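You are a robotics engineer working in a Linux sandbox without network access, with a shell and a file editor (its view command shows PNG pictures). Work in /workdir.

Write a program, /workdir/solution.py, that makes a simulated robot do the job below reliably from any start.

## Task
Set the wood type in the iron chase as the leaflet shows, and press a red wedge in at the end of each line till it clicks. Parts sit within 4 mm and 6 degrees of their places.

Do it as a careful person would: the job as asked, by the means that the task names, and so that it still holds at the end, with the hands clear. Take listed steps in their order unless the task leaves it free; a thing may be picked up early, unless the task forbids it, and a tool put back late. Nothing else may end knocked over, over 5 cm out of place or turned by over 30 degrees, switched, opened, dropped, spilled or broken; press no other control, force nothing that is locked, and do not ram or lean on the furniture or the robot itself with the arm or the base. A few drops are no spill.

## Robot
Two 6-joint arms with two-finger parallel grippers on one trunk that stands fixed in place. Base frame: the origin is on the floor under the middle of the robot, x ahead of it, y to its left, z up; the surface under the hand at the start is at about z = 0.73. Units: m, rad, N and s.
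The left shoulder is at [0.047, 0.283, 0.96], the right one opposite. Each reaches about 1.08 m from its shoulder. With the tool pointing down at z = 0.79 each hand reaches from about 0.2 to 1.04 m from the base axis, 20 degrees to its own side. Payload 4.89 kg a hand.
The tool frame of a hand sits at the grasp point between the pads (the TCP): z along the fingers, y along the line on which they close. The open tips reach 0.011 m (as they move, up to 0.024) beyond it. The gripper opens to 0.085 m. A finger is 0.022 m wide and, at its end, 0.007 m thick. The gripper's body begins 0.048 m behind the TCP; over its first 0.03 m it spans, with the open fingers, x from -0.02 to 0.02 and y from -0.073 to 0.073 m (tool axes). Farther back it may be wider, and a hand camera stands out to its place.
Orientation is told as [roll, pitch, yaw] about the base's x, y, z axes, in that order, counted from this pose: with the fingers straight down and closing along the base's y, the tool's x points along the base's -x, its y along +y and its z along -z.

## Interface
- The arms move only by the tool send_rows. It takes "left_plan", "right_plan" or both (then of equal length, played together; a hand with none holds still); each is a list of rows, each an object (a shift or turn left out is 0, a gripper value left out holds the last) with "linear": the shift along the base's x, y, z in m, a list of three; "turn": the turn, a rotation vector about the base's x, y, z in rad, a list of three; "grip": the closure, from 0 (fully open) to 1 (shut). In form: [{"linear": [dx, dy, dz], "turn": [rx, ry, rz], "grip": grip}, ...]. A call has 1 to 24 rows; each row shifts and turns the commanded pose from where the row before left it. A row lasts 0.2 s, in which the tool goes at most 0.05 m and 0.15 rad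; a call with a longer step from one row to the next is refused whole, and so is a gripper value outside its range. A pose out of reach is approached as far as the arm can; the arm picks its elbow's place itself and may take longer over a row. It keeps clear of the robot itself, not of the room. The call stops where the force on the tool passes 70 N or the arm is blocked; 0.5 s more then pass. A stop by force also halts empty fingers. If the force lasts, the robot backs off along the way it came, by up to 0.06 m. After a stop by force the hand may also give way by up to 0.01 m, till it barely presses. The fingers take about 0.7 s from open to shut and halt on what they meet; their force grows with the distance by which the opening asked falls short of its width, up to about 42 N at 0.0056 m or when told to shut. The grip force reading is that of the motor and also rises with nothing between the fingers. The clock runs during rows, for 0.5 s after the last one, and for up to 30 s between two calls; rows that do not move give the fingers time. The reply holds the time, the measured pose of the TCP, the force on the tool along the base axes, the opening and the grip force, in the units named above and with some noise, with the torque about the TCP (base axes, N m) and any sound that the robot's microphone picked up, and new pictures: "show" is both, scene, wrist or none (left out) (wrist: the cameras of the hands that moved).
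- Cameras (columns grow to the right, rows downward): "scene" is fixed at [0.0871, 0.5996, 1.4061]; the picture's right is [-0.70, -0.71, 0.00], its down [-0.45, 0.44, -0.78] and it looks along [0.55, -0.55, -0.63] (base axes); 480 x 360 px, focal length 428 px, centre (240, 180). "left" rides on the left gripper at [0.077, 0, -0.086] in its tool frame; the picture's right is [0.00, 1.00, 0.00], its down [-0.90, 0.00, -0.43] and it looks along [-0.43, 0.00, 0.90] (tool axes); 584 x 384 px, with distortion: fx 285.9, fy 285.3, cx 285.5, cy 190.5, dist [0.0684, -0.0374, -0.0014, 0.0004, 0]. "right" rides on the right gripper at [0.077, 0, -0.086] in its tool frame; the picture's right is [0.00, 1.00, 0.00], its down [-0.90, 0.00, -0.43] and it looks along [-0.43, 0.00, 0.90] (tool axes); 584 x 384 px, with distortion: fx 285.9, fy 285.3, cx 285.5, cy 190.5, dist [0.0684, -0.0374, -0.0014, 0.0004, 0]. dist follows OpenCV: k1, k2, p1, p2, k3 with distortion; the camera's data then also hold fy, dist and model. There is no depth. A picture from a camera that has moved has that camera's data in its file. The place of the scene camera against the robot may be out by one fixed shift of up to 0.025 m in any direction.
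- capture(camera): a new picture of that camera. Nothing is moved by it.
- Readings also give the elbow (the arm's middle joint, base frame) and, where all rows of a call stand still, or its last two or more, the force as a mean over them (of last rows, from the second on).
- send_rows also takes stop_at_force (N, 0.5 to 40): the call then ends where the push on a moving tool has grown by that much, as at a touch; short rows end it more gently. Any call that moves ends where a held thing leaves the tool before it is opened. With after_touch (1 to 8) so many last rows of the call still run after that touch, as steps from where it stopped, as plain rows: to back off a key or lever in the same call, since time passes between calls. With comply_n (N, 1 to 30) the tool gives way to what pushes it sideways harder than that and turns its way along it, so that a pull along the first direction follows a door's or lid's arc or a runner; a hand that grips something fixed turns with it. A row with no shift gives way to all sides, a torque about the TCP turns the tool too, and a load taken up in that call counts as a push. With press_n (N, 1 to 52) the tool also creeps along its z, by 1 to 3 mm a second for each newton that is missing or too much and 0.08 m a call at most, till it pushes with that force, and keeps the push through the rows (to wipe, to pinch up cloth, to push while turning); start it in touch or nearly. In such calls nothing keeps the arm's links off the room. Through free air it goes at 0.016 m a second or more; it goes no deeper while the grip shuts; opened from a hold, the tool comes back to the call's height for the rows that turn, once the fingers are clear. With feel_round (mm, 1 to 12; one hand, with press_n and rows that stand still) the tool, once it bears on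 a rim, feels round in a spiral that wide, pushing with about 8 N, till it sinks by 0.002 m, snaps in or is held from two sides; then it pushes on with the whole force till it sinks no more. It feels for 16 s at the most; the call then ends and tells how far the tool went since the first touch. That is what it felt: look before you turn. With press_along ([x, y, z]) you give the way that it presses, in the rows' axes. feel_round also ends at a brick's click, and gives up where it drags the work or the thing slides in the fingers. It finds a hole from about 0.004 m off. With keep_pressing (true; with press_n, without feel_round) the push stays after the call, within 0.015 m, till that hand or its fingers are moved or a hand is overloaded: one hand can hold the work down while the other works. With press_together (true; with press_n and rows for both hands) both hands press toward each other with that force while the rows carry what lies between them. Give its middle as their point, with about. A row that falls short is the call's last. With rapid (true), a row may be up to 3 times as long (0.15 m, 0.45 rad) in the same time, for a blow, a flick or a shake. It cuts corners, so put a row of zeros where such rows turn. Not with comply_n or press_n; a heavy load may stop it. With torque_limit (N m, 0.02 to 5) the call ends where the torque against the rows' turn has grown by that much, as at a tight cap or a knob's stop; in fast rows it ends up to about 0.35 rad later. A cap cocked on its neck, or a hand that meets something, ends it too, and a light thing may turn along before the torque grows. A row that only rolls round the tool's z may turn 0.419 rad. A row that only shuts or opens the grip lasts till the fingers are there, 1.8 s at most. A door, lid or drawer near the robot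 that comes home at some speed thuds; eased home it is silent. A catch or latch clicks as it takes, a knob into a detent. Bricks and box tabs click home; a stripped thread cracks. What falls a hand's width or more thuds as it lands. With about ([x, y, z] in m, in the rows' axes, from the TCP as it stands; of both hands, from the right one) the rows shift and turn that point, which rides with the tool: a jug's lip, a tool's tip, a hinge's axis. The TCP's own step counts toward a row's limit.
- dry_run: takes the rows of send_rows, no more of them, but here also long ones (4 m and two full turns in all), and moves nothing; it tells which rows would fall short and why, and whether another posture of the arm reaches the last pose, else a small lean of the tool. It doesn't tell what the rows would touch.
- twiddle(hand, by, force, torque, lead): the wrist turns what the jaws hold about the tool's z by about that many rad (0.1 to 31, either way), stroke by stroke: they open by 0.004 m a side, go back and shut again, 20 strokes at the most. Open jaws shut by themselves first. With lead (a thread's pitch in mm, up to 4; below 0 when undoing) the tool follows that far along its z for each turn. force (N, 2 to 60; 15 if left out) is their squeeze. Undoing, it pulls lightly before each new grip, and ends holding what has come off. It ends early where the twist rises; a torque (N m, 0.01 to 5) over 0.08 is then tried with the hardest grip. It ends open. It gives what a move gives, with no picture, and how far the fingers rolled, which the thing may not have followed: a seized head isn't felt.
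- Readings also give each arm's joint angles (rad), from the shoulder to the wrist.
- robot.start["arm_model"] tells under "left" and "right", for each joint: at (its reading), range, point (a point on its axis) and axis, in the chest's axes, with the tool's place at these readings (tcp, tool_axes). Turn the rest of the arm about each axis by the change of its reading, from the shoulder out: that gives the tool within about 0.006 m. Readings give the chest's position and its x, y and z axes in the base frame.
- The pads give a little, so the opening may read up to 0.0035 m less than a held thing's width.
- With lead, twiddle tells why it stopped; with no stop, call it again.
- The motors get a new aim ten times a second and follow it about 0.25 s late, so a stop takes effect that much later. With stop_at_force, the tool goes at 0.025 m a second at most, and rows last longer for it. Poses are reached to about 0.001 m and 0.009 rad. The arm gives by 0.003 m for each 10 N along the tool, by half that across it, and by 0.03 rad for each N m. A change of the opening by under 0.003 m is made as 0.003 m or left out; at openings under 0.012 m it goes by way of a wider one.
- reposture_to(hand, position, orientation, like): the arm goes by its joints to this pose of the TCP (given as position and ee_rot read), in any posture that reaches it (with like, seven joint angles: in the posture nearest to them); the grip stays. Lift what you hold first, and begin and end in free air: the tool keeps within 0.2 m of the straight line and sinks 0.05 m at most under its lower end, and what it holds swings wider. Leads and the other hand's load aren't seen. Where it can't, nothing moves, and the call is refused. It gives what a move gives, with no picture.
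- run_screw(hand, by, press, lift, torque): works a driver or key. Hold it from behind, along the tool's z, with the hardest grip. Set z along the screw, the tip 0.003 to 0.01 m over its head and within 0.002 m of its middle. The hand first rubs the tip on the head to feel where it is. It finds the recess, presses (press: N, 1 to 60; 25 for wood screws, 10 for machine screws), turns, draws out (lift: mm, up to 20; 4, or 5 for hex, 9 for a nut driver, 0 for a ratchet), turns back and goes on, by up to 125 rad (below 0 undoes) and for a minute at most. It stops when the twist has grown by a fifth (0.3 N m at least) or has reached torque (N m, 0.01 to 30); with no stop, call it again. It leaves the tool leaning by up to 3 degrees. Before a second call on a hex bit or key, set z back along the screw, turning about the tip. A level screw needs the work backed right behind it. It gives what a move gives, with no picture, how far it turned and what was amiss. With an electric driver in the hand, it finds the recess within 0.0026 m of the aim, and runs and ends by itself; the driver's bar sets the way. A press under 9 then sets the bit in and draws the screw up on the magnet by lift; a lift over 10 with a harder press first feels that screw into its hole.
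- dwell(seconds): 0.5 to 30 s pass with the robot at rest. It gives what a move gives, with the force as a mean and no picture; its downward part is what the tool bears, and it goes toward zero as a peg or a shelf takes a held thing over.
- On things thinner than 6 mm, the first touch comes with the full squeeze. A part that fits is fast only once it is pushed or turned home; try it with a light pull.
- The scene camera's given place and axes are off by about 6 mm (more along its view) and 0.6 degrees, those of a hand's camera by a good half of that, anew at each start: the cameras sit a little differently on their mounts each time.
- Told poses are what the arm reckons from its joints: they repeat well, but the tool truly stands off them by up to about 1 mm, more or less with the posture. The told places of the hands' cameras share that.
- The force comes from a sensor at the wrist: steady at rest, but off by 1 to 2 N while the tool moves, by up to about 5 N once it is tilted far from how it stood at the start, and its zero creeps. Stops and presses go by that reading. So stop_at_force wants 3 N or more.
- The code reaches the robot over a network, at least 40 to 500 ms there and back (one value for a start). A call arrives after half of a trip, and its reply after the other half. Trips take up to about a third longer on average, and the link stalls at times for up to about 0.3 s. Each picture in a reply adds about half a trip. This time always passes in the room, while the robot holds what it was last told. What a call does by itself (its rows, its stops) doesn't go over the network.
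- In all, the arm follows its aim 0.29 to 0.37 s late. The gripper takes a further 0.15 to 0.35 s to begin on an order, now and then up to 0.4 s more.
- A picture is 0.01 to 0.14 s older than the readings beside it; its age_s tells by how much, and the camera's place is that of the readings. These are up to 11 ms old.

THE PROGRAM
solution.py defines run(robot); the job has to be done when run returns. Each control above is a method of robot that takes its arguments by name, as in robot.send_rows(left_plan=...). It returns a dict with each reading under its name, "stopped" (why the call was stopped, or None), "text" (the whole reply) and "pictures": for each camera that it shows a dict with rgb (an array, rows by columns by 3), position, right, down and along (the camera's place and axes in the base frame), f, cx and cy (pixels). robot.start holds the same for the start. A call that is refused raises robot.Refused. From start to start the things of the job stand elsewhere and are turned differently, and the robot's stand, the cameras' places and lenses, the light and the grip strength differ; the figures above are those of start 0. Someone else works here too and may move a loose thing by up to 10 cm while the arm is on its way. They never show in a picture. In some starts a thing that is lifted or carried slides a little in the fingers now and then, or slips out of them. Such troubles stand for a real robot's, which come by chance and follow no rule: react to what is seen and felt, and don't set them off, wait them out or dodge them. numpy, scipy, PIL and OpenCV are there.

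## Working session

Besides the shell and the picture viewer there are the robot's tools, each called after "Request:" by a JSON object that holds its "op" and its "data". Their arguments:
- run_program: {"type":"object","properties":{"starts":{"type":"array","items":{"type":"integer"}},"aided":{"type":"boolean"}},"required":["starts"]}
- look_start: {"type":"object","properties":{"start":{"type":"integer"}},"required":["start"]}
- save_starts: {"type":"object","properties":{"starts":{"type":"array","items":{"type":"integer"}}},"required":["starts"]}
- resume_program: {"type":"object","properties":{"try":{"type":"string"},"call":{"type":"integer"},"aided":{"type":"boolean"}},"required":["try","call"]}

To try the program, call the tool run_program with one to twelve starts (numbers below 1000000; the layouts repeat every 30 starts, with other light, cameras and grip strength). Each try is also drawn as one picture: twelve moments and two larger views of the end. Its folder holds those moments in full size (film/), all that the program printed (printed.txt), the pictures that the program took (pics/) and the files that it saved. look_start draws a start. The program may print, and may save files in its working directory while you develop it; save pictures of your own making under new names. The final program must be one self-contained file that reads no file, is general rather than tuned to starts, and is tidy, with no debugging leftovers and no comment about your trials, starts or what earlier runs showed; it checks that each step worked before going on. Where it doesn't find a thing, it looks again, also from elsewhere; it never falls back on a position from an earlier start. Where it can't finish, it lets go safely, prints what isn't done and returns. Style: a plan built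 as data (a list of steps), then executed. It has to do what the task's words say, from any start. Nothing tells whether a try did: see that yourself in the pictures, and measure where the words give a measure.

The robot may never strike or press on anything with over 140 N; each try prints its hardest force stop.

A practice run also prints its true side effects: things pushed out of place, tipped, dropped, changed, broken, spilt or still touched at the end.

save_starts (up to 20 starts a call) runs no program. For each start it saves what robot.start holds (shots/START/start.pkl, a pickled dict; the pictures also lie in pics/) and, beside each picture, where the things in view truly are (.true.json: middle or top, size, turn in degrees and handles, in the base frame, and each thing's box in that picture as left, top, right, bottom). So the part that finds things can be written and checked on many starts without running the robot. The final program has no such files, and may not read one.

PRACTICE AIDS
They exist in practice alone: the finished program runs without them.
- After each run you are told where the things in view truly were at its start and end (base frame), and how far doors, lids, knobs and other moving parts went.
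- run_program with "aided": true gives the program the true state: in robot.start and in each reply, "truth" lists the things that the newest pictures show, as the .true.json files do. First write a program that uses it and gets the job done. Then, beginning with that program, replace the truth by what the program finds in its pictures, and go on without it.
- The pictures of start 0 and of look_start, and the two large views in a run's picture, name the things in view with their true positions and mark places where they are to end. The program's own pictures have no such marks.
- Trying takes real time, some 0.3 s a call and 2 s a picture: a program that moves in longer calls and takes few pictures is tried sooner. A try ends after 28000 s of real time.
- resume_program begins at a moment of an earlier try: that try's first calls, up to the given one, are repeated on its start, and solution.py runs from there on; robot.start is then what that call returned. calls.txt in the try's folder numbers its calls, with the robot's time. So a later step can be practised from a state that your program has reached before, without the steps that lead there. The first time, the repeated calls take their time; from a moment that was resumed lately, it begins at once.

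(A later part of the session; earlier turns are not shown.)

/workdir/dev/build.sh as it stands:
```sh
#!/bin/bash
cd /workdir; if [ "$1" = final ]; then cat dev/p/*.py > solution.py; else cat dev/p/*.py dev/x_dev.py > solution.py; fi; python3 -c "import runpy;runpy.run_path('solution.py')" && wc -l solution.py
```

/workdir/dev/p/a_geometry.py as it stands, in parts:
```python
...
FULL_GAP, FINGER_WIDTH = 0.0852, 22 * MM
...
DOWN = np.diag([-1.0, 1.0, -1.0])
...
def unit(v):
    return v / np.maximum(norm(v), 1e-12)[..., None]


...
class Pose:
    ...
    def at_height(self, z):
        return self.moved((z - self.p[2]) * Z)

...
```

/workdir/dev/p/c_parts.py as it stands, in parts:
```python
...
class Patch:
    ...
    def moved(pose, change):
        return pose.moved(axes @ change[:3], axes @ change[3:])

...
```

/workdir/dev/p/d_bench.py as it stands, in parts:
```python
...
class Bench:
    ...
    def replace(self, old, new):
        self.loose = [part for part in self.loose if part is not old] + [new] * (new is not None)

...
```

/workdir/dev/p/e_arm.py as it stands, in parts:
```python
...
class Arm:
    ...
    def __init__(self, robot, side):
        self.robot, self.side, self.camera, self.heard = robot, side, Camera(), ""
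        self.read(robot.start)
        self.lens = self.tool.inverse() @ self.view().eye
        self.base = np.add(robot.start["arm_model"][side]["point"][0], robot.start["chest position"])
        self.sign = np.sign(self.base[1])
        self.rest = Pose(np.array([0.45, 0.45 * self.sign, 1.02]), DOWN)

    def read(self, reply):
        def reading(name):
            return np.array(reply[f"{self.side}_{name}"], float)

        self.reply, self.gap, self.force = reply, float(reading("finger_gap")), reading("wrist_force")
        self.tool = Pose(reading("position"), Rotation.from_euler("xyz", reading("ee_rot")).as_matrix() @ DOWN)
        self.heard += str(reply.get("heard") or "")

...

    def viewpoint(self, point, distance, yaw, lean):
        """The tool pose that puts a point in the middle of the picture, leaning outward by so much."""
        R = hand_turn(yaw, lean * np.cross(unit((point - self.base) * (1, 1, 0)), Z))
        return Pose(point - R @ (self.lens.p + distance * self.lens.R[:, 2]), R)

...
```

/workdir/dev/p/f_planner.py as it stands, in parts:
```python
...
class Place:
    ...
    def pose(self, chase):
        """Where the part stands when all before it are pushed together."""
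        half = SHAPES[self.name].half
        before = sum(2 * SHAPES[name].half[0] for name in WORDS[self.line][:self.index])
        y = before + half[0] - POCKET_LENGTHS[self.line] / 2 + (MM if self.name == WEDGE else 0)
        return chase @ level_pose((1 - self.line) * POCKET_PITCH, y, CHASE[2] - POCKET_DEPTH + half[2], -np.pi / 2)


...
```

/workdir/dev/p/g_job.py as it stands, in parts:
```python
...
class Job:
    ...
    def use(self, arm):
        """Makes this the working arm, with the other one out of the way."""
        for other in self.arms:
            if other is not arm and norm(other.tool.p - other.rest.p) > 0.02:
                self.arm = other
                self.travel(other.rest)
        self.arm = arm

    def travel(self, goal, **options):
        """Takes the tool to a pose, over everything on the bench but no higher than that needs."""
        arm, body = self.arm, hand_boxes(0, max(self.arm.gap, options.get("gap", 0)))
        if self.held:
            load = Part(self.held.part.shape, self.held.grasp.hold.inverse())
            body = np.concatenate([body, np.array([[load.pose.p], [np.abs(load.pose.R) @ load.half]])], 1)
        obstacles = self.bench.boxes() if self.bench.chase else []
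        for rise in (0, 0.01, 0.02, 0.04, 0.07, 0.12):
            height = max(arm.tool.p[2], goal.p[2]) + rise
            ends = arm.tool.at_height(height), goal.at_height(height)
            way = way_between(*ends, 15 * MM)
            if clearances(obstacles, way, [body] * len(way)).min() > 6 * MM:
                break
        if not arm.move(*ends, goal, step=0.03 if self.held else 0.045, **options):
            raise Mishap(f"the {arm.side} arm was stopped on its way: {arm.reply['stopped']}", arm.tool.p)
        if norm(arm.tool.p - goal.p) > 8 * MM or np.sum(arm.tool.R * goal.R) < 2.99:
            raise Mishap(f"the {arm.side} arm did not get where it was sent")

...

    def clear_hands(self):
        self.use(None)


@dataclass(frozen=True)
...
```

View /workdir/runs/011_start0/film.png

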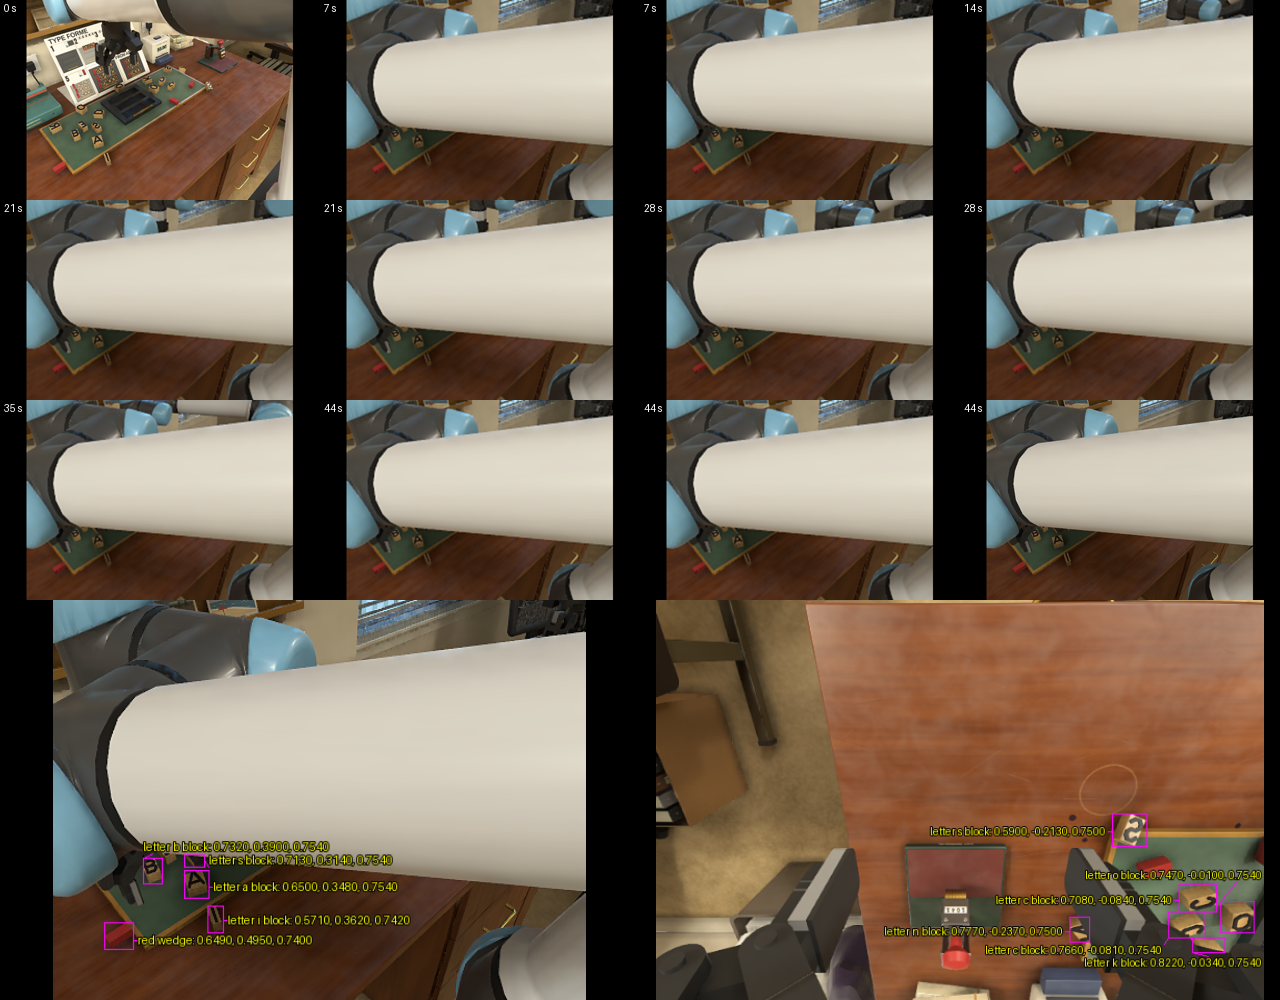

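```bash
cd /workdir; python3 - <<'EOF'
import re
p='dev/p/g_job.py'; s=open(p).read()
s=s.replace('''            height = max(arm.tool.p[2], goal.p[2]) + rise
            ends = arm.tool.at_height(height), goal.at_height(height)
''','''            ends = arm.raised(arm.tool, rise), arm.raised(goal, rise)
''')
s=s.replace('''    def clear_hands(self):
        self.use(None)
''','''    def clear_hands(self):
        for self.arm in sorted(self.arms, key=lambda arm: arm is not self.arm):
            self.travel(self.arm.home, gap=FULL_GAP)
''')
open(p,'w').write(s)
p='dev/p/e_arm.py'; s=open(p).read()
s=s.replace('''        self.rest = Pose(np.array([0.45, 0.45 * self.sign, 1.02]), DOWN)
''','''        self.home, self.rest = self.tool, Pose(np.array([0.45, 0.45 * self.sign, 1.02]), DOWN)
''')
s=s.replace('''    def viewpoint(self, point''','''    def raised(self, pose, rise):
        """A pose so much higher, and nearer to the shoulder if the reach asks for that."""
        inward = unit((self.base - pose.p) * (1, 1, 0))
        poses = [pose.moved(rise * (Z + share * inward)) for share in (0, 0.15, 0.3, 0.5)]
        return next(filter(self.reaches, poses), poses[0])

    def viewpoint(self, point''')
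open(p,'w').write(s)
EOF
dev/build.sh
```

```text
1663 solution.py
```

Request:
{"op": "run_program", "data": {"starts": [0]}}

```text
start 0: the program ran to its end; ended at 913 s after 313 calls; force stops 0; side effects: none; picture: runs/012_start0/film.png
truly, at the start (base frame, m): letter c block middle [0.708, -0.084, 0.754], turned 21.0 degrees; letter a block middle [0.65, 0.348, 0.754], turned -110.0 degrees; letter r block middle [0.817, 0.428, 0.754], turned 178.0 degrees; letter d block middle [0.772, 0.266, 0.754], turned 132.0 degrees; letter s block middle [0.59, -0.213, 0.75], turned -112.0 degrees; letter c block middle [0.766, -0.081, 0.754], turned -151.0 degrees; letter o block middle [0.862, 0.1, 0.754], turned -176.0 degrees; letter i block middle [0.571, 0.362, 0.742], turned 71.0 degrees; letter n block middle [0.777, -0.237, 0.75], turned -140.0 degrees; letter s block middle [0.713, 0.314, 0.754], turned -90.0 degrees; letter b block middle [0.732, 0.39, 0.754], turned 77.0 degrees; letter o block middle [0.847, 0.303, 0.754], turned 104.0 degrees; letter o block middle [0.747, -0.01, 0.754], turned -76.0 degrees; letter k block middle [0.822, -0.034, 0.754], turned 169.0 degrees; letter s block middle [0.822, -0.173, 0.754], turned 100.0 degrees; red wedge middle [0.649, 0.495, 0.74], turned -179.0 degrees
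truly, at the end (base frame, m): letter c block middle [0.798, 0.061, 0.76], turned -90.0 degrees; letter a block middle [0.798, 0.089, 0.76], turned -90.0 degrees; letter r block middle [0.798, 0.118, 0.76], turned -90.0 degrees; letter d block middle [0.798, 0.144, 0.76], turned -90.0 degrees; letter s block middle [0.69, 0.171, 0.76], turned -90.0 degrees; letter c block middle [0.744, 0.066, 0.76], turned -90.0 degrees; letter o block middle [0.744, 0.092, 0.76], turned -90.0 degrees; letter i block middle [0.744, 0.114, 0.76], turned -90.0 degrees; letter n block middle [0.744, 0.137, 0.76], turned 90.0 degrees; letter s block middle [0.798, 0.168, 0.76], turned 90.0 degrees; letter b block middle [0.69, 0.06, 0.76], turned -90.0 degrees; letter o block middle [0.69, 0.117, 0.76], turned 90.0 degrees; letter o block middle [0.69, 0.087, 0.76], turned 90.0 degrees; letter k block middle [0.69, 0.146, 0.76], turned -90.0 degrees; letter s block middle [0.744, 0.164, 0.76], turned -90.0 degrees; red wedge middle [0.69, 0.192, 0.758], turned 90.0 degrees
The three lines are set and their wedges have clicked.
```

```bash
cd /workdir; cut -c1-260 runs/012_start0/dev.txt | head -150
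```

```text
  64.0 #19   edges share 0.87 moved [ 0.2  1.1 -0.3 -0.   0.9 -0.3 -1.5]
  64.0 #19 stock v17 19 - [] + ['K0:0.05@[823, -34, 754]y169', 'O0:0.04@[847, 303, 754]y-76', 'D0:0.10@[773, 266, 754]y132', 'N24:0.05@[777, -236, 751]y-139', 'C0:0.15@[766, -81, 754]y-151', 'w0:0.01@[623, -13, 752]y-83', 'O0:0.11@[747, -10, 754]y104', 'C0:0.1
 103.7 #23   inspect v20 [ 777. -236.  751.] ASNw N26:0.08@[777, -236, 750]y-139
 126.2 #27   inspect v23 [623. -13. 752.] w w0:0.03@[623, -13, 752]y97
 146.6 #31   inspect v26 [ 651. -164.  752.] w w0:0.03@[651, -164, 752]y22
 167.7 #35   inspect v29 [651. 348. 754.] ASw A0:0.07@[650, 348, 754]y-110
 189.6 #39   inspect v32 [649. 495. 740.] w w0:0.02@[649, 495, 740]y2
 210.7 #43   inspect v35 [ 590. -213.  751.] S S31:0.05@[590, -213, 751]y69
 210.7 #43 PLAN the C of CARDS right C0:0.10@[708, -84, 754]y21 w38/48 yaw21 lean0 clear10.0 0.0s
 217.1 #44   confirm v36 C misfit 0.04 area 1140 shift [0.  0.3 0. ] turn [0.  0.  0.1]
 219.6 #45     . r {'stop_at_force': 8} want [  0.6   0.8 -33.8] miss [ 0.  -0.2 -0.1] z787.9 F [ 0.5 -0.1 -0.2] gap48.4  
 221.5 #46     . r {'stop_at_force': 8} want [ -0.    0.2 -11.9] miss [ 0.7 -0.   0.3] z776.3 F [ 0.1 -0.2  0.5] gap48.0  
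 223.7 #47     . r {} want [0 0 0] miss [0.  0.  0.1] z776.4 F [-0.1  0.   0.7] gap38.0  
 229.9 #49   carry v37 C misfit 0.10 area 1120 shift [0.3 0.2 0.5] turn [-0.  0. -0.]
 229.9 #49   edges share 0.73 moved [0.1 0.  0.5]
 231.7 #50     . r {'stop_at_force': 6} want [ -0.2  -0.1 -19.2] miss [-0.1 -0.1 -0. ] z794.7 F [-0.1  0.3 -0.2] gap38.0  
 234.2 #51     . r {'stop_at_force': 5} want [  0.1   0.1 -11.6] miss [-0.1  0.   0.3] z783.4 F [-0.1  0.2  0.1] gap38.0  
 236.9 #52     . r {'stop_at_force': 4} want [-0.  -3.3  0. ] miss [0.2 0.7 0.2] z783.6 F [-0.4  0.8  0.3] gap38.0 stopped in row 6 (right hand): the force on the tool changed by as muc 
 238.9 #53     . r {} want [0 0 0] miss [0. 0. 0.] z783.6 F [-0.3 -0.1  0.4] gap42.8  
 241.0 #54   seen_at v38 C misfit 0.09 area 1131 shift [0.2 0.3 0. ] turn [0.  0.  0.6]
 241.0 #54 PLAN the A of CARDS left A0:0.07@[650, 348, 754]y-110 w38/48 yaw70 lean0 clear10.0 0.0s
 249.7 #56   confirm v39 A misfit 0.12 area 1518 shift [-0.1  0.3  0. ] turn [ 0. -0. -0.]
 252.2 #57     . l {'stop_at_force': 8} want [  0.    0.6 -33. ] miss [-1.   0.1  0.5] z788.5 F [ 0.3 -0.3  0.6] gap48.4  
 254.3 #58     . l {'stop_at_force': 8} want [  1.   -0.1 -12.5] miss [ 0.9  0.2 -0.1] z775.9 F [ 0.4 -0.7  0.3] gap48.4  
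 256.7 #59     . l {} want [0 0 0] miss [-0.1 -0.1  0.1] z776.0 F [ 0.2 -0.6  0.6] gap38.0  
 262.1 #61   carry v40 A misfit 0.10 area 1460 shift [ 0.4 -0.2  0.3] turn [ 0.  -0.3 -0. ]
 262.1 #61   edges share 0.77 moved [-0.2  0.   0.4]
 264.2 #62     . l {'stop_at_force': 6} want [ -0.1   0.1 -20.5] miss [ 0.4 -0.2 -0.2] z794.3 F [ 0.2 -0.3  0. ] gap38.0  
 266.7 #63     . l {'stop_at_force': 5} want [ -0.4   0.2 -11.4] miss [ 0.3 -0.1 -0.1] z782.8 F [ 0.2 -0.5 -0.1] gap38.0  
 269.2 #64     . l {'stop_at_force': 4} want [-0.  -3.6  0. ] miss [-0.2  1.2 -0.2] z782.6 F [0.5 0.6 0.3] gap38.0 stopped in row 6 (left hand): the force on the tool changed by as much 
 270.7 #65     . l {} want [0 0 0] miss [-0.1  0.   0. ] z782.6 F [ 0.2 -0.5  0. ] gap42.8  
 272.8 #66   seen_at v41 A misfit 0.04 area 1190 shift [-0.2  0.6  0. ] turn [0.  0.  0.3]
 272.8 #66 PLAN the R of CARDS left R0:0.06@[818, 428, 754]y179 w38/48 yaw-1 lean0 clear10.0 0.0s
 277.6 #67   confirm v42 R misfit 0.02 area 1276 shift [-0.   0.2  0. ] turn [ 0.  -0.  -0.4]
 280.1 #68     . l {'stop_at_force': 8} want [ -0.   -0.1 -32.5] miss [0.4 0.1 0.7] z788.7 F [ 0.4 -0.6  0. ] gap47.6  
 282.3 #69     . l {'stop_at_force': 8} want [ -0.4  -0.1 -12.7] miss [0.1 0.3 0.6] z776.6 F [ 0.1 -0.7  0.2] gap47.6  
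 284.4 #70     . l {} want [0 0 0] miss [0.  0.  0.1] z776.7 F [ 0.4 -0.3  0.4] gap38.0  
 290.2 #72   carry v43 R misfit 0.11 area 1234 shift [0.2 0.2 0.6] turn [-0.   0.8 -0. ]
 290.2 #72   edges share 0.74 moved [-0.4  0.1  0.3]
 292.3 #73     . l {'stop_at_force': 6} want [ -0.5  -0.3 -20.1] miss [ 0.1 -0.5  0. ] z794.9 F [ 0.3 -0.7  0. ] gap38.0  
 294.8 #74     . l {'stop_at_force': 5} want [ -0.1   0.5 -11.6] miss [ 0.1  0.5 -0.1] z783.2 F [ 0.7 -0.2 -0.1] gap38.0  
 297.4 #75     . l {'stop_at_force': 4} want [-0.  -4.3  0. ] miss [ 0.   1.  -0.1] z783.1 F [ 2.6  1.9 -0.4] gap38.0  
 299.1 #76     . l {} want [0 0 0] miss [-0.8 -0.7  0. ] z783.1 F [ 0.3  0.  -0.3] gap42.8  
 301.1 #77   seen_at v44 R misfit 0.08 area 909 shift [0.5 0.1 0. ] turn [0.  0.  0.4]
 301.1 #77 PLAN the D of CARDS left D0:0.10@[773, 266, 754]y132 w38/48 yaw-48 lean0 clear9.3 0.0s
 307.2 #78   confirm v45 D misfit 0.03 area 1325 shift [-0.2  0.2  0. ] turn [0.  0.  0.6]
 309.8 #79     . l {'stop_at_force': 8} want [  0.1   0.1 -32.5] miss [ 0.2 -0.   0.5] z788.5 F [-0.1 -0.4  0.4] gap47.6  
 311.6 #80     . l {'stop_at_force': 8} want [ -0.2   0.  -12.5] miss [0.1 0.7 0.4] z776.4 F [ 0.  -0.5  0. ] gap47.6  
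 313.3 #81     . l {} want [0 0 0] miss [-0.1  0.   0.1] z776.5 F [ 0.1 -0.1  0.2] gap38.0  
 320.4 #83   carry v46 D misfit 0.09 area 1280 shift [-0.7  0.1  0.2] turn [-0.   1.1 -0. ]
 320.4 #83   edges share 0.71 moved [0.1 0.1 0.1]
 322.2 #84     . l {'stop_at_force': 6} want [  0.1   0.2 -20. ] miss [-0.4 -0.1  0.2] z794.6 F [ 0.1 -0.2 -0.2] gap38.0  
 324.7 #85     . l {'stop_at_force': 5} want [  0.4   0.1 -11.8] miss [ 0.2  0.5 -0.4] z782.4 F [ 0.3 -0.1 -0.1] gap38.0  
 327.0 #86     . l {'stop_at_force': 4} want [-0.  -3.9  0. ] miss [0.5 0.3 0.3] z782.7 F [0.  2.6 0.1] gap38.0  
 329.2 #87     . l {} want [0 0 0] miss [ 0.2 -1.6  0.1] z782.8 F [ 0.1  0.1 -0.3] gap42.8  
 331.3 #88   seen_at v47 D misfit 0.06 area 942 shift [0.8 0.  0. ] turn [0.  0.  0.2]
 331.3 #88 PLAN the S of CARDS left S0:0.11@[713, 314, 754]y90 w38/48 yaw90 lean0 clear10.0 0.0s
 334.8 #89   confirm v48 S misfit 0.12 area 1103 shift [-0.6  0.2  0. ] turn [0.  0.  0.2]
 337.3 #90     . l {'stop_at_force': 8} want [ -0.8  -0.3 -32.8] miss [ 0.5  0.4 -0.2] z787.8 F [0.1 0.  0.2] gap47.6  
 339.2 #91     . l {'stop_at_force': 8} want [ -0.5  -0.4 -11.8] miss [-0.  -0.6  0.1] z776.1 F [ 0.  -0.3  0. ] gap47.6  
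 341.4 #92     . l {} want [0 0 0] miss [-0.2  0.   0.1] z776.2 F [-0.1 -0.2 -0.2] gap38.0  
 350.2 #95   carry v49 S misfit 0.09 area 1090 shift [-0.2  0.3 -0.3] turn [-0.  -0.3 -0. ]
 350.2 #95   edges share 0.82 moved [ 0.6 -0.2  0.1]
 352.1 #96     . l {'stop_at_force': 6} want [  0.4   0.2 -19.7] miss [0.2 0.2 0.3] z794.3 F [-0.1 -0.2 -0.2] gap38.0  
 354.6 #97     . l {'stop_at_force': 5} want [ -0.2  -0.2 -11.9] miss [ 0.1  0.3 -0.2] z782.2 F [ 0.  -0.2  0. ] gap38.0  
 356.7 #98     . l {'stop_at_force': 4} want [-0.  -3.6  0. ] miss [0.3 0.2 0.3] z782.5 F [-0.1  2.5  0.3] gap38.0  
 358.4 #99     . l {} want [0 0 0] miss [ 0.   0.1 -0.2] z782.3 F [ 0.1 -0.3 -0.1] gap42.8  
 360.5 #100   seen_at v50 S misfit 0.05 area 1100 shift [ 0.3 -0.3  0. ] turn [0.  0.  0.4]
 360.5 #100 PLAN the C of COINS right C0:0.15@[766, -81, 754]y-151 w38/48 yaw29 lean0 clear10.0 0.0s
 368.9 #102   confirm v51 C misfit 0.04 area 1125 shift [-0.2  0.2  0. ] turn [-0. -0. -0.]
 371.4 #103     . r {'stop_at_force': 8} want [  0.2  -0.1 -33. ] miss [ 0.3  0.3 -0.1] z787.9 F [0.4 0.3 0.2] gap47.6  
 373.3 #104     . r {'stop_at_force': 8} want [ -0.3  -0.3 -11.9] miss [-0.4 -0.4  0.1] z776.1 F [0.1 0.5 0.2] gap47.6  
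 375.5 #105     . r {} want [0 0 0] miss [ 0.  -0.1  0. ] z776.1 F [-0.2  0.1  0.1] gap38.0  
 380.5 #107   carry v52 C misfit 0.06 area 1102 shift [-0.1 -0.1 -0.1] turn [-0.   0.6 -0. ]
 380.5 #107   edges share 0.84 moved [-0.5 -0.2 -1.8]
 382.5 #108     . r {'stop_at_force': 6} want [ -1.1  -0.8 -20.4] miss [ 0.7 -0.1 -0.2] z793.9 F [ 0.1 -0.4  0. ] gap38.0  
 385.0 #109     . r {'stop_at_force': 5} want [ -0.7   0.1 -11.4] miss [ 0.3 -0.1  1. ] z783.5 F [ 1.9 -0.5  0.7] gap38.0  
 387.3 #110     . r {'stop_at_force': 4} want [-0.  -3.2  0. ] miss [ 0.   0.5 -1. ] z782.5 F [ 1.2  0.3 -0.2] gap38.0 stopped in row 6 (right hand): the force on the tool changed by as muc 
 389.2 #111     . r {} want [0 0 0] miss [-0.6 -0.4  0.6] z783.1 F [-0.3  0.3 -0.6] gap42.8  
 391.3 #112   seen_at v53 C misfit 0.24 area 1036 shift [0.1 0.6 0. ] turn [0.  0.  0.5]
 391.3 #112 PLAN the O of COINS left O0:0.08@[863, 100, 754]y-175 w38/48 yaw5 lean0 clear4.3 0.0s
 400.3 #114   confirm v54 O misfit 0.14 area 1424 shift [-0.2  0.5  0. ] turn [-0.  -0.  -0.5]
 402.8 #115     . l {'stop_at_force': 8} want [  0.1   0.6 -32.8] miss [-0.1  0.5  0.4] z788.4 F [ 0.1 -0.4 -0.2] gap47.6  
 404.8 #116     . l {'stop_at_force': 8} want [  0.1  -0.5 -12.4] miss [ 0.2 -1.  -0.1] z775.9 F [ 0.1 -0.4 -0.8] gap47.6  
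 406.9 #117     . l {} want [0 0 0] miss [0.1 0.3 0. ] z775.9 F [-0.4 -0.3  0. ] gap38.0  
 412.5 #119   carry v55 O misfit 0.09 area 1369 shift [-0.  -0.   0.7] turn [ 0.   0.3 -0. ]
 412.5 #119   edges share 0.92 moved [0.1 0.4 2.5]
 414.4 #120     . l {'stop_at_force': 6} want [ -0.3  -0.  -18.9] miss [-0.3 -0.8  0.7] z795.7 F [ 0.  -0.3 -0.3] gap38.0  
 417.1 #121     . l {'stop_at_force': 5} want [  0.3   0.8 -12.3] miss [-0.2  0.7 -1.1] z782.3 F [ 0.7  0.2 -0.1] gap38.0  
 419.6 #122     . l {'stop_at_force': 4} want [ 0.  -4.6  0. ] miss [-0.   0.9  0.7] z783.0 F [-0.5  2.9 -0.1] gap38.0  
 421.1 #123     . l {} want [0 0 0] miss [-0.1 -1.6  0.2] z783.2 F [-0.3 -0.1 -0.4] gap42.8  
 423.2 #124   seen_at v56 O misfit 0.05 area 1064 shift [-0.3  0.   0. ] turn [0.  0.  0.3]
 423.2 #124 PLAN the I of COINS left I0:0.08@[571, 362, 742]y71 w14/24 yaw-19 lean0 clear9.5 -> [549. 363. 742.] yaw-90 lean0 up[0. 0. 1.] 0.3s
 429.2 #125   confirm v57 I misfit 0.02 area 627 shift [ 0.2 -0.1  0. ] turn [-0.  -0.  -0.4]
 431.7 #126     . l {'stop_at_force': 8} want [  1.    0.4 -32.3] miss [-0.4  0.7  0.8] z776.4 F [-0.2 -0.3  0.2] gap23.6  
 433.8 #127     . l {'stop_at_force': 8} want [  0.4  -0.7 -12.8] miss [ 0.1  0.1 -0.5] z763.1 F [-0.4 -0.3  0. ] gap23.6  
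 435.5 #128     . l {} want [0 0 0] miss [-0.1  0.1  0. ] z763.1 F [-0.2 -0.1 -0.2] gap14.0  
 440.7 #130   carry v58 I misfit 0.19 area 581 shift [-0.   0.3  0.1] turn [ 0.   0.3 -0. ]
 442.9 #131     . l {'stop_at_force': 6} want [ -0.7  -0.6 -26.9] miss [ 0.2 -0.1  0.1] z771.8 F [-0.5 -0.1  0.2] gap14.0  
 445.0 #132     . l {'stop_at_force': 4} want [-0.2  0.1 -7.8] miss [ 0.2 -0.3 -0.2] z763.8 F [ 0.1 -0.2 -0.1] gap14.0  
 446.5 #133     . l {} want [0 0 0] miss [-0.1  0.1 -0.1] z763.7 F [-0.3 -0.1  0.1] gap23.6  
 448.0 #134 PLAN the I of COINS left I0:0.08@[549, 363, 742]y0 w38/48 yaw0 lean0 clear10.0 0.0s
 452.9 #135   confirm v59 I misfit 0.03 area 857 shift [0.2 0.7 0. ] turn [ 0.   0.  -0.1]
 455.4 #136     . l {'stop_at_force': 8} want [ -0.4   1.1 -32.8] miss [-0.7  0.5 -0.1] z775.9 F [-0.2 -0.2  0.4] gap47.6  
 457.3 #137     . l {'stop_at_force': 8} want [  0.7  -0.5 -11.9] miss [-0.  -0.4 -0.1] z763.9 F [0.1 0.  0.1] gap47.6  
 459.5 #138     . l {} want [0 0 0] miss [0.1 0.2 0.1] z764.0 F [-0.1 -0.4  0.4] gap38.0  
 465.3 #140   carry v60 I misfit 0.10 area 867 shift [0.  0.2 0.1] turn [0. 0. 0.]
 465.3 #140   edges share 0.92 moved [ 0.2 -0.5 -1.1]
 467.4 #141     . l {'stop_at_force': 6} want [ -0.2  -0.4 -20.6] miss [ 0.5  0.3 -0.3] z794.0 F [-0.6 -0.3 -0.1] gap38.0  
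 469.9 #142     . l {'stop_at_force': 5} want [ -0.5  -0.3 -11.3] miss [-0.2 -0.4  0.1] z782.8 F [-0.3 -0.3 -0.2] gap38.0  
 471.8 #143     . l {'stop_at_force': 4} want [-0. -3.  0.] miss [0.2 0.7 0. ] z782.8 F [-0.1  1.6  0.1] gap38.0  
 473.3 #144     . l {} want [0 0 0] miss [-0.1 -0.3  0. ] z782.8 F [-0.3 -0.1  0.1] gap42.8  
 475.4 #145   seen_at v61 I misfit 0.03 area 852 shift [-0.2  0.5  0. ] turn [0.  0.  0.6]
 475.4 #145 PLAN the N of COINS right N26:0.08@[777, -236, 750]y-139 w32/42 yaw-48 lean19 clear8.5 -> [ 749. -195.  754.] yaw90 lean12 up[0. 0. 1.] 0.3s
 483.5 #147   confirm v62 N misfit 0.05 area 1422 shift [0.1 0.2 0. ] turn [ 0.  -0.   0.2]
 486.0 #148     . r {'stop_at_force': 8} want [  4.7   9.6 -32. ] miss [ 0.1 -0.  -0.1] z781.8 F [-0.9  0.3  0.7] gap42.8  
 487.9 #149     . r {'stop_at_force': 8} want [  1.7   3.5 -11.2] miss [ 0.3 -0.3 -0.3] z770.3 F [-1.   0.3  0.4] gap42.8  
 489.6 #150     . r {} want [0 0 0] miss [-0.1 -0.1  0. ] z770.3 F [-0.7  0.6  0.9] gap31.6  
 496.8 #152   carry v63 N misfit 0.17 area 1301 shift [0.3 0.5 0.7] turn [0.  0.1 0. ]
 499.0 #153     . r {'stop_at_force': 6} want [ -1.   -0.6 -25.7] miss [-0.4  0.5  0.3] z783.5 F [-0.4  0.6  0. ] gap31.6  
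 501.1 #154     . r {'stop_at_force': 4} want [ 0.4 -0.5 -8. ] miss [0.2 0.  0.6] z776.1 F [-0.4  0.2  0.2] gap31.6  
 502.6 #155     . r {} want [0 0 0] miss [0. 0. 0.] z776.1 F [-0.6  0.3  0.4] gap42.4  
 523.6 #160 stock v66 19 - [] + ['N0:0.05@[750, -195, 754]y-179'] strays []
 523.6 #160 PLAN the N of COINS right N0:0.05@[750, -195, 754]y-179 w38/48 yaw1 lean0 clear10.0 0.0s
 530.1 #161   confirm v67 N misfit 0.03 area 1498 shift [-0.1  0.1  0. ] turn [-0.  -0.   0.1]
 532.6 #162     . r {'stop_at_force': 8} want [  0.7  -0.2 -33.3] miss [-0.4 -0.3 -1. ] z787.0 F [-0.2 -0.1  0.3] gap48.0  
 534.5 #163     . r {'stop_at_force': 8} want [  0.4   0.3 -11. ] miss [0.4 0.6 0.8] z776.8 F [-0.4  0.1 -0.1] gap48.0  
 536.0 #164     . r {} want [0 0 0] miss [0.1 0.1 0.1] z776.9 F [0.  0.  0.1] gap38.0  
 541.8 #166   carry v68 N misfit 0.15 area 1460 shift [1.  0.1 1.4] turn [ 0.   1.9 -0. ]
 541.8 #166   edges share 0.72 moved [-0.5  0.1  0.3]
 543.6 #167     . r {'stop_at_force': 6} want [ -1.1   1.1 -18.5] miss [-0.5  0.1 -0.1] z795.5 F [-0.4 -0.6 -0.2] gap38.0  
 546.1 #168     . r {'stop_at_force': 5} want [  0.5  -0.1 -11.5] miss [ 0.  -0.1  0.8] z784.8 F [-0.3 -0.2  0.2] gap38.0  
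 548.4 #169     . r {'stop_at_force': 4} want [-0.  -3.7  0. ] miss [ 0.4  0.6 -0.4] z784.4 F [-0.3  0.9 -0.2] gap38.0  
 550.4 #170     . r {} want [0 0 0] miss [ 0.1 -0.2  0. ] z784.4 F [-0.4 -0.3  0.2] gap42.8  
 552.5 #171   seen_at v69 N misfit 0.07 area 1184 shift [1.  0.4 0. ] turn [0.  0.  1.6]
 552.5 #171 PLAN the S of COINS right S0:0.05@[822, -173, 754]y100 w38/48 yaw-80 lean0 clear10.0 0.0s
 560.3 #173   confirm v70 S misfit 0.03 area 1090 shift [ 0.1 -0.2  0. ] turn [-0.  -0.   0.5]
 562.8 #174     . r {'stop_at_force': 8} want [ -0.7  -0.9 -32.7] miss [-0.4 -0.1 -0.2] z787.8 F [-0.2 -0.7  0.2] gap47.6  
 564.8 #175     . r {'stop_at_force': 8} want [  0.4   0.1 -11.8] miss [-0.3 -0.  -0.4] z775.6 F [-0.3  0.  -0.2] gap47.6  
 566.9 #176     . r {} want [0 0 0] miss [0. 0. 0.] z775.6 F [-0.4 -0.1 -0.4] gap38.0  
 575.7 #179   carry v71 S misfit 0.07 area 1068 shift [-0.1  0.2 -0.1] turn [0.  0.1 0. ]
 575.7 #179   edges share 0.87 moved [0.3 0.  0.8]
 577.7 #180     . r {'stop_at_force': 6} want [ -0.2  -0.9 -21.5] miss [-0.1 -0.   0.2] z794.4 F [-0.1  0.2  0.1] gap38.0  
 580.2 #181     . r {'stop_at_force': 5} want [  0.1   0.  -11.8] miss [ 0.  -0.  -0.8] z781.8 F [-0.1  0.1  0.3] gap38.0  
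 582.5 #182     . r {'stop_at_force': 4} want [ 0.  -3.7  0. ] miss [-0.  1.  0.] z781.8 F [-0.2  0.6 -0.1] gap38.0  
 584.0 #183     . r {} want [0 0 0] miss [-0.8 -0.6 -0.3] z781.5 F [ 0.  -0.2  0.1] gap42.8  
 586.1 #184   seen_at v72 S misfit 0.05 area 732 shift [-0.1 -0.2  0. ] turn [0. 0. 0.]
 586.1 #184 PLAN the B of BOOKS left B0:0.10@[733, 390, 754]y78 w38/48 yaw78 lean0 clear10.0 0.0s
 595.1 #186   confirm v73 B misfit 0.08 area 1218 shift [-0.5  0.4  0. ] turn [ 0.  -0.   0.1]
 597.6 #187     . l {'stop_at_force': 8} want [ -1.    0.6 -33.3] miss [ 0.2  0.6 -0.1] z787.9 F [0.3 0.  0.2] gap47.6  
```

View /workdir/runs/012_start0/film.png

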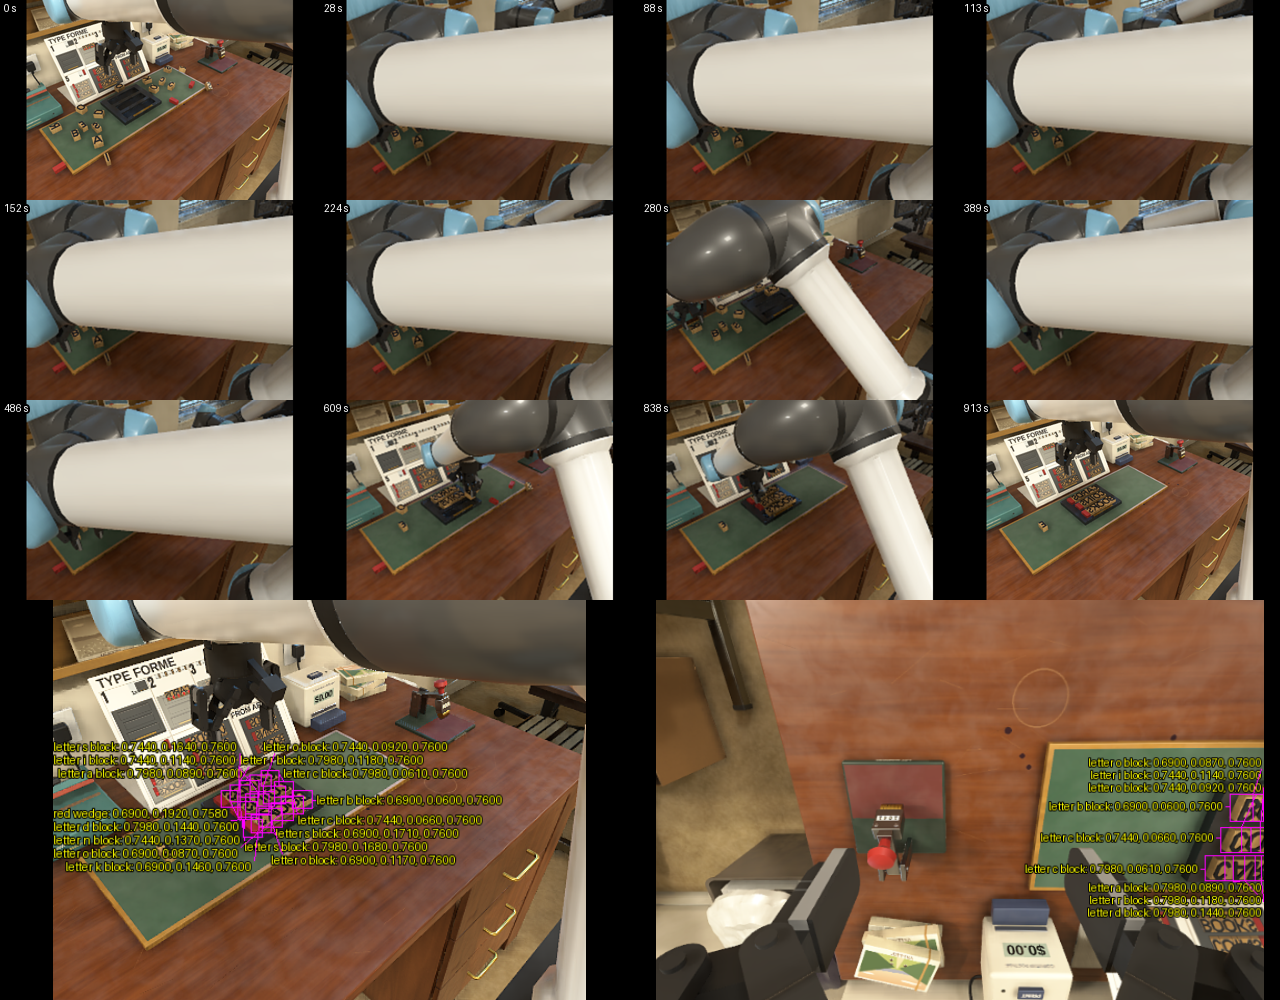

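```bash
cd /workdir; cut -c1-200 runs/012_start0/dev.txt | tail -92 | sed 's/{.stop_at_force.: /s/; s/stopped in row.*/STOP/' | tail -70; ls runs/012_start0/pics | tail -3; stat -c '%y %n' runs/012_start0/* runs/011_start0/film.png
```

```text
 766.5 #253     . r s4} want [-0.  -3.6  0. ] miss [0.3 1.6 0.1] z783.7 F [-0.1  1.   0.5] gap38.0 STOP
 768.0 #254     . r {} want [0 0 0] miss [-0.1  0.  -0.4] z783.3 F [-0.3 -0.1  0.5] gap42.8  
 770.1 #255   seen_at v89 S misfit 0.05 area 801 shift [0.2 1.1 0. ] turn [0.  0.  0.2]
 770.1 #255 PLAN the wedge of CARDS left w0:0.03@[623, -13, 752]y97 w38/48 yaw-83 lean0 clear10.0 0.0s
 779.3 #257   confirm v90 wedge misfit 0.01 area 931 shift [0.6 0.2 0. ] turn [ 0.   0.  -0.1]
 781.8 #258     . l s8} want [  1.4   0.9 -33. ] miss [ 0.4  0.5 -0. ] z788.0 F [ 0.1 -0.3  0.7] gap47.6  
 783.7 #259     . l s8} want [ -0.4  -0.5 -12. ] miss [-0.  -0.6  0.1] z776.1 F [ 0.2 -0.3  0.5] gap47.6  
 785.8 #260     . l {} want [0 0 0] miss [0.1 0.  0. ] z776.1 F [ 0.3 -0.3  0.7] gap38.0  
 794.5 #263   carry v91 wedge misfit 0.01 area 903 shift [0.9 0.  0.8] turn [ 0.  -0.1  0. ]
 794.5 #263   edges share 0.93 moved [0.1 0.4 1.2]
 796.4 #264     . l s6} want [  0.7   2.  -18.6] miss [ 0.4  0.3 -0.1] z794.9 F [0.2 0.  0.5] gap38.0  
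 798.7 #265     . l s5} want [ -0.4  -0.3 -10.4] miss [-0.4  0.8  0.2] z784.7 F [ 0.3 -0.3  0.7] gap38.0  
 800.7 #266     . l {} want [0 0 0] miss [0. 0. 0.] z784.7 F [ 0.2 -0.3  0.8] gap42.8  
 802.8 #267   seen_at v92 wedge misfit 0.00 area 669 shift [-0.5  1.5  0. ] turn [0.  0.  0.7]
 807.9 #269     . l s5} want [  0.8   0.1 -19.7] miss [ 0.4 -0.   0.7] z793.0 F [ 0.  -0.3  2.4] gap0.0  
 809.6 #270     . l {'press_n': 20} want [0 0 0] miss [ 0.  -0.1 -1.4] z791.6 F [-4.6  1.2 19. ] gap0.0  snap
 811.1 #271 PLAN the wedge of COINS left w0:0.03@[651, -164, 752]y22 w38/48 yaw22 lean0 clear10.0 0.0s
 815.5 #272   confirm v93 wedge misfit 0.01 area 932 shift [-0.1  0.3  0. ] turn [-0. -0. -1.]
 817.9 #273     . l s8} want [ -0.6   0.6 -32.6] miss [-0.1  0.1 -0.1] z787.9 F [ 0.4 -0.2  0.5] gap48.0  
 819.8 #274     . l s8} want [  0.1  -0.1 -11.9] miss [-0.   0.1  0.1] z776.1 F [0.  0.  0.9] gap48.0  
 821.3 #275     . l {} want [0 0 0] miss [0. 0. 0.] z776.1 F [ 0.2 -0.2  0.9] gap38.0  
 827.2 #277   carry v94 wedge misfit 0.01 area 906 shift [0.6 0.1 0.6] turn [-0.  -0.1 -0. ]
 827.2 #277   edges share 0.94 moved [-0.4 -0.   0.2]
 829.1 #278     . l s6} want [ -0.   -0.4 -18.5] miss [ 0.4 -0.2  0.1] z794.9 F [ 0.3 -0.4  0.5] gap38.0  
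 831.6 #279     . l s5} want [ -0.4   0.2 -10.6] miss [-0.2 -0.1  1.5] z785.8 F [ 2.7 -0.4  1.2] gap38.0  
 833.5 #280     . l {} want [0 0 0] miss [-0.5 -0.5 -1. ] z784.8 F [0.2 0.3 0.2] gap42.8  
 835.7 #281   seen_at v95 wedge misfit 0.00 area 629 shift [0.6 0.9 0. ] turn [0.  0.  0.7]
 840.8 #283     . l s5} want [  0.1  -0.3 -19.8] miss [-0.2  0.1  0.6] z792.9 F [-0.1 -0.2  2.6] gap0.0  
 842.5 #284     . l {'press_n': 20} want [0 0 0] miss [ 0.1  0.2 -1.2] z791.7 F [-5.   1.  19.7] gap0.0  snap
 844.0 #285 PLAN the wedge of BOOKS left w0:0.02@[649, 495, 740]y2 w18/28 yaw92 lean0 clear9.2 -> [649. 445. 752.] yaw90 lean0 up[0. 0. 1.] 0.3s
 848.3 #286   confirm v96 wedge misfit 0.02 area 744 shift [ 0.4 -0.3  0. ] turn [ 0.  -0.  -0.2]
 850.7 #287     . l s8} want [  0.6  -0.4 -32.8] miss [-0.3 -0.2 -0.2] z775.9 F [0.  0.1 0.8] gap28.0  
 852.6 #288     . l s8} want [  0.3   0.2 -11.8] miss [ 0.3 -0.3  0.1] z764.2 F [0.2 0.  0.4] gap28.0  
 854.1 #289     . l {} want [0 0 0] miss [-0.1  0.   0. ] z764.2 F [ 0.  -0.1  0.7] gap18.0  
 857.9 #291   carry v97 wedge misfit 0.04 area 760 shift [-0.5  0.1  0. ] turn [-0.   0.2  0. ]
 860.1 #292     . l s6} want [ -0.1  -0.4 -27.5] miss [ 0.1  0.4 -0.7] z783.4 F [ 0.2 -0.2  0.7] gap18.0  
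 862.0 #293     . l s4} want [-0.1 -0.4 -7. ] miss [ 0.5 -0.5  0.5] z776.9 F [0.1 0.2 0.7] gap18.0  
 863.5 #294     . l {} want [0 0 0] miss [-0.3 -0.1  0. ] z776.9 F [0.1 0.2 0.9] gap27.6  
 865.0 #295 PLAN the wedge of BOOKS left w0:0.02@[649, 445, 752]y0 w38/48 yaw0 lean0 clear10.0 0.0s
 869.9 #296   confirm v98 wedge misfit 0.01 area 936 shift [ 0.6 -0.9  0. ] turn [0.  0.  0.1]
 872.4 #297     . l s8} want [  0.6  -0.9 -33.7] miss [ 0.3  0.2 -0. ] z788.0 F [ 0.1 -0.3  1. ] gap47.6  
 874.3 #298     . l s8} want [ -0.3  -0.2 -12. ] miss [0.  0.9 0.2] z776.2 F [ 0.1 -0.3  0.7] gap47.6  
 876.5 #299     . l {} want [0 0 0] miss [-0.1 -0.1  0.1] z776.3 F [ 0.1 -0.2  0.8] gap38.0  
 882.3 #301   carry v99 wedge misfit 0.01 area 912 shift [-0.4  0.  -0.2] turn [ 0.  -0.3 -0. ]
 882.3 #301   edges share 0.83 moved [ 0.3 -0.2 -1.1]
 884.1 #302     . l s6} want [  0.1   0.2 -19.4] miss [ 0.3 -0.3  0.2] z794.3 F [0.1 0.  0.6] gap38.0  
 886.6 #303     . l s5} want [ -0.3   0.3 -10.7] miss [ 0.5  0.8 -0.3] z783.3 F [-0.1  1.5  1.6] gap38.0  
 888.1 #304     . l {} want [0 0 0] miss [ 0.  -1.3  0.1] z783.4 F [ 0.5 -0.1  0.7] gap42.8  
 890.2 #305   seen_at v100 wedge misfit 0.01 area 853 shift [0.5 0.2 0. ] turn [ 0.   0.  -0.3]
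 895.4 #307     . l s5} want [ -0.3   0.3 -19.4] miss [ 0.1 -0.   0.7] z793.0 F [ 0.3 -0.2  1. ] gap0.0  
 897.1 #308     . l {'press_n': 20} want [0 0 0] miss [ 0.4  0.2 -1.3] z791.7 F [-4.8  1.5 18.2] gap0.0  snap
 906.0 #311   seen_at v102 C misfit 0.16 area 1055 shift [0.4 0.5 0. ] turn [ 0.  0. -0.]
 906.0 #311   seen_at v102 A misfit 0.28 area 1813 shift [0.9 0.5 0. ] turn [0. 0. 0.]
 906.0 #311   seen_at v102 R misfit 0.26 area 1489 shift [0.4 0.6 0. ] turn [0. 0. 1.]
 906.0 #311   seen_at v102 D misfit 0.16 area 1495 shift [-0.   0.3  0. ] turn [0.  0.  1.7]
 906.0 #311   seen_at v102 S misfit 0.19 area 1140 shift [0.3 0.4 0. ] turn [ 0.   0.  -0.7]
 906.0 #311   seen_at v102 C misfit 0.17 area 1458 shift [1.1 0.1 0. ] turn [0.  0.  0.2]
 906.0 #311   seen_at v102 O misfit 0.18 area 2105 shift [0.7 0.7 0. ] turn [ 0.   0.  -0.4]
 906.0 #311   seen_at v102 I misfit 0.14 area 1028 shift [1.7 0.2 0. ] turn [ 0.   0.  -0.4]
 906.0 #311   seen_at v102 N misfit 0.16 area 2288 shift [-0.3  0.1  0. ] turn [ 0.   0.  -0.6]
 906.0 #311   seen_at v102 S misfit 0.21 area 1504 shift [1.1 0.4 0. ] turn [0.  0.  0.4]
 906.0 #311   seen_at v102 B misfit 0.06 area 1748 shift [0.5 0.2 0. ] turn [ 0.   0.  -0.7]
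 906.0 #311   seen_at v102 O misfit 0.07 area 2388 shift [0.4 0.2 0. ] turn [0.  0.  0.1]
 906.0 #311   seen_at v102 O misfit 0.07 area 2504 shift [0.2 0.3 0. ] turn [ 0.   0.  -0.1]
 906.0 #311   seen_at v102 K misfit 0.11 area 2315 shift [0.4 0.1 0. ] turn [ 0.   0.  -0.1]
 906.0 #311   seen_at v102 S misfit 0.10 area 1558 shift [ 0.7 -0.8  0. ] turn [0.  0.  0.2]
 906.0 #311   seen_at v102 wedge misfit 0.00 area 933 shift [1.  0.1 0. ] turn [ 0.   0.  -0.8]
 906.0 #311   seen_at v102 wedge misfit 0.00 area 1201 shift [0.1 0.4 0. ] turn [ 0.   0.  -0.2]
 906.0 #311   seen_at v102 wedge misfit 0.00 area 1225 shift [0.1 1.1 0. ] turn [0.  0.  1.1]
 912.7 #313 cpu 42 views 103
359_left.png
360_left.json
360_left.png
1970-01-01 00:00:00.000000000 +0000 runs/012_start0/calls.txt
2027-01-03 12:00:52.802786970 +0000 runs/012_start0/dev.txt
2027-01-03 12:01:21.714069272 +0000 runs/012_start0/film
1970-01-01 00:00:00.000000000 +0000 runs/012_start0/film.png
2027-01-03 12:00:46.775491889 +0000 runs/012_start0/pics
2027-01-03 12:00:48.086067854 +0000 runs/012_start0/printed.txt
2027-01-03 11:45:00.810869122 +0000 runs/012_start0/solution.py
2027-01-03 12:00:52.814068053 +0000 runs/012_start0/views.pkl
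1970-01-01 00:00:00.000000000 +0000 runs/011_start0/film.png
```

```bash
cd /workdir; ls runs/012_start0/pics/*.png | wc -l; ls runs/012_start0/pics/*.png | head -8; stat -c '%y %n' runs/009_start*/solution.py runs/009_start*/printed.txt | sort | cut -c12-19,36-; python3 -c "
import cv2,glob
fs=sorted(glob.glob('runs/012_start0/pics/*.png'))[-2:]
import numpy as np
cv2.imwrite('/tmp/a.png',np.hstack([cv2.imread(f) for f in fs]))"
```

```text
104
runs/012_start0/pics/000_left.png
runs/012_start0/pics/000_right.png
runs/012_start0/pics/000_scene.png
runs/012_start0/pics/002_left.png
runs/012_start0/pics/005_right.png
runs/012_start0/pics/006_right.png
runs/012_start0/pics/008_right.png
runs/012_start0/pics/009_right.png
10:38:27 runs/009_start5/solution.py
10:38:28 runs/009_start5/printed.txt
10:38:32 runs/009_start24/solution.py
10:38:32 runs/009_start9/solution.py
10:38:32 runs/009_start24/printed.txt
10:38:32 runs/009_start8/solution.py
10:38:32 runs/009_start9/printed.txt
10:38:32 runs/009_start8/printed.txt
10:39:40 runs/009_start1/solution.py
10:39:40 runs/009_start12/solution.py
10:39:41 runs/009_start1/printed.txt
10:39:41 runs/009_start12/printed.txt
10:39:44 runs/009_start13/solution.py
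10:39:45 runs/009_start3/solution.py
10:39:45 runs/009_start13/printed.txt
10:39:45 runs/009_start3/printed.txt
10:40:45 runs/009_start28/solution.py
10:40:45 runs/009_start28/printed.txt
10:40:46 runs/009_start10/solution.py
10:40:46 runs/009_start10/printed.txt
10:40:47 runs/009_start16/solution.py
10:40:47 runs/009_start16/printed.txt
10:40:49 runs/009_start17/solution.py
10:40:49 runs/009_start17/printed.txt
```

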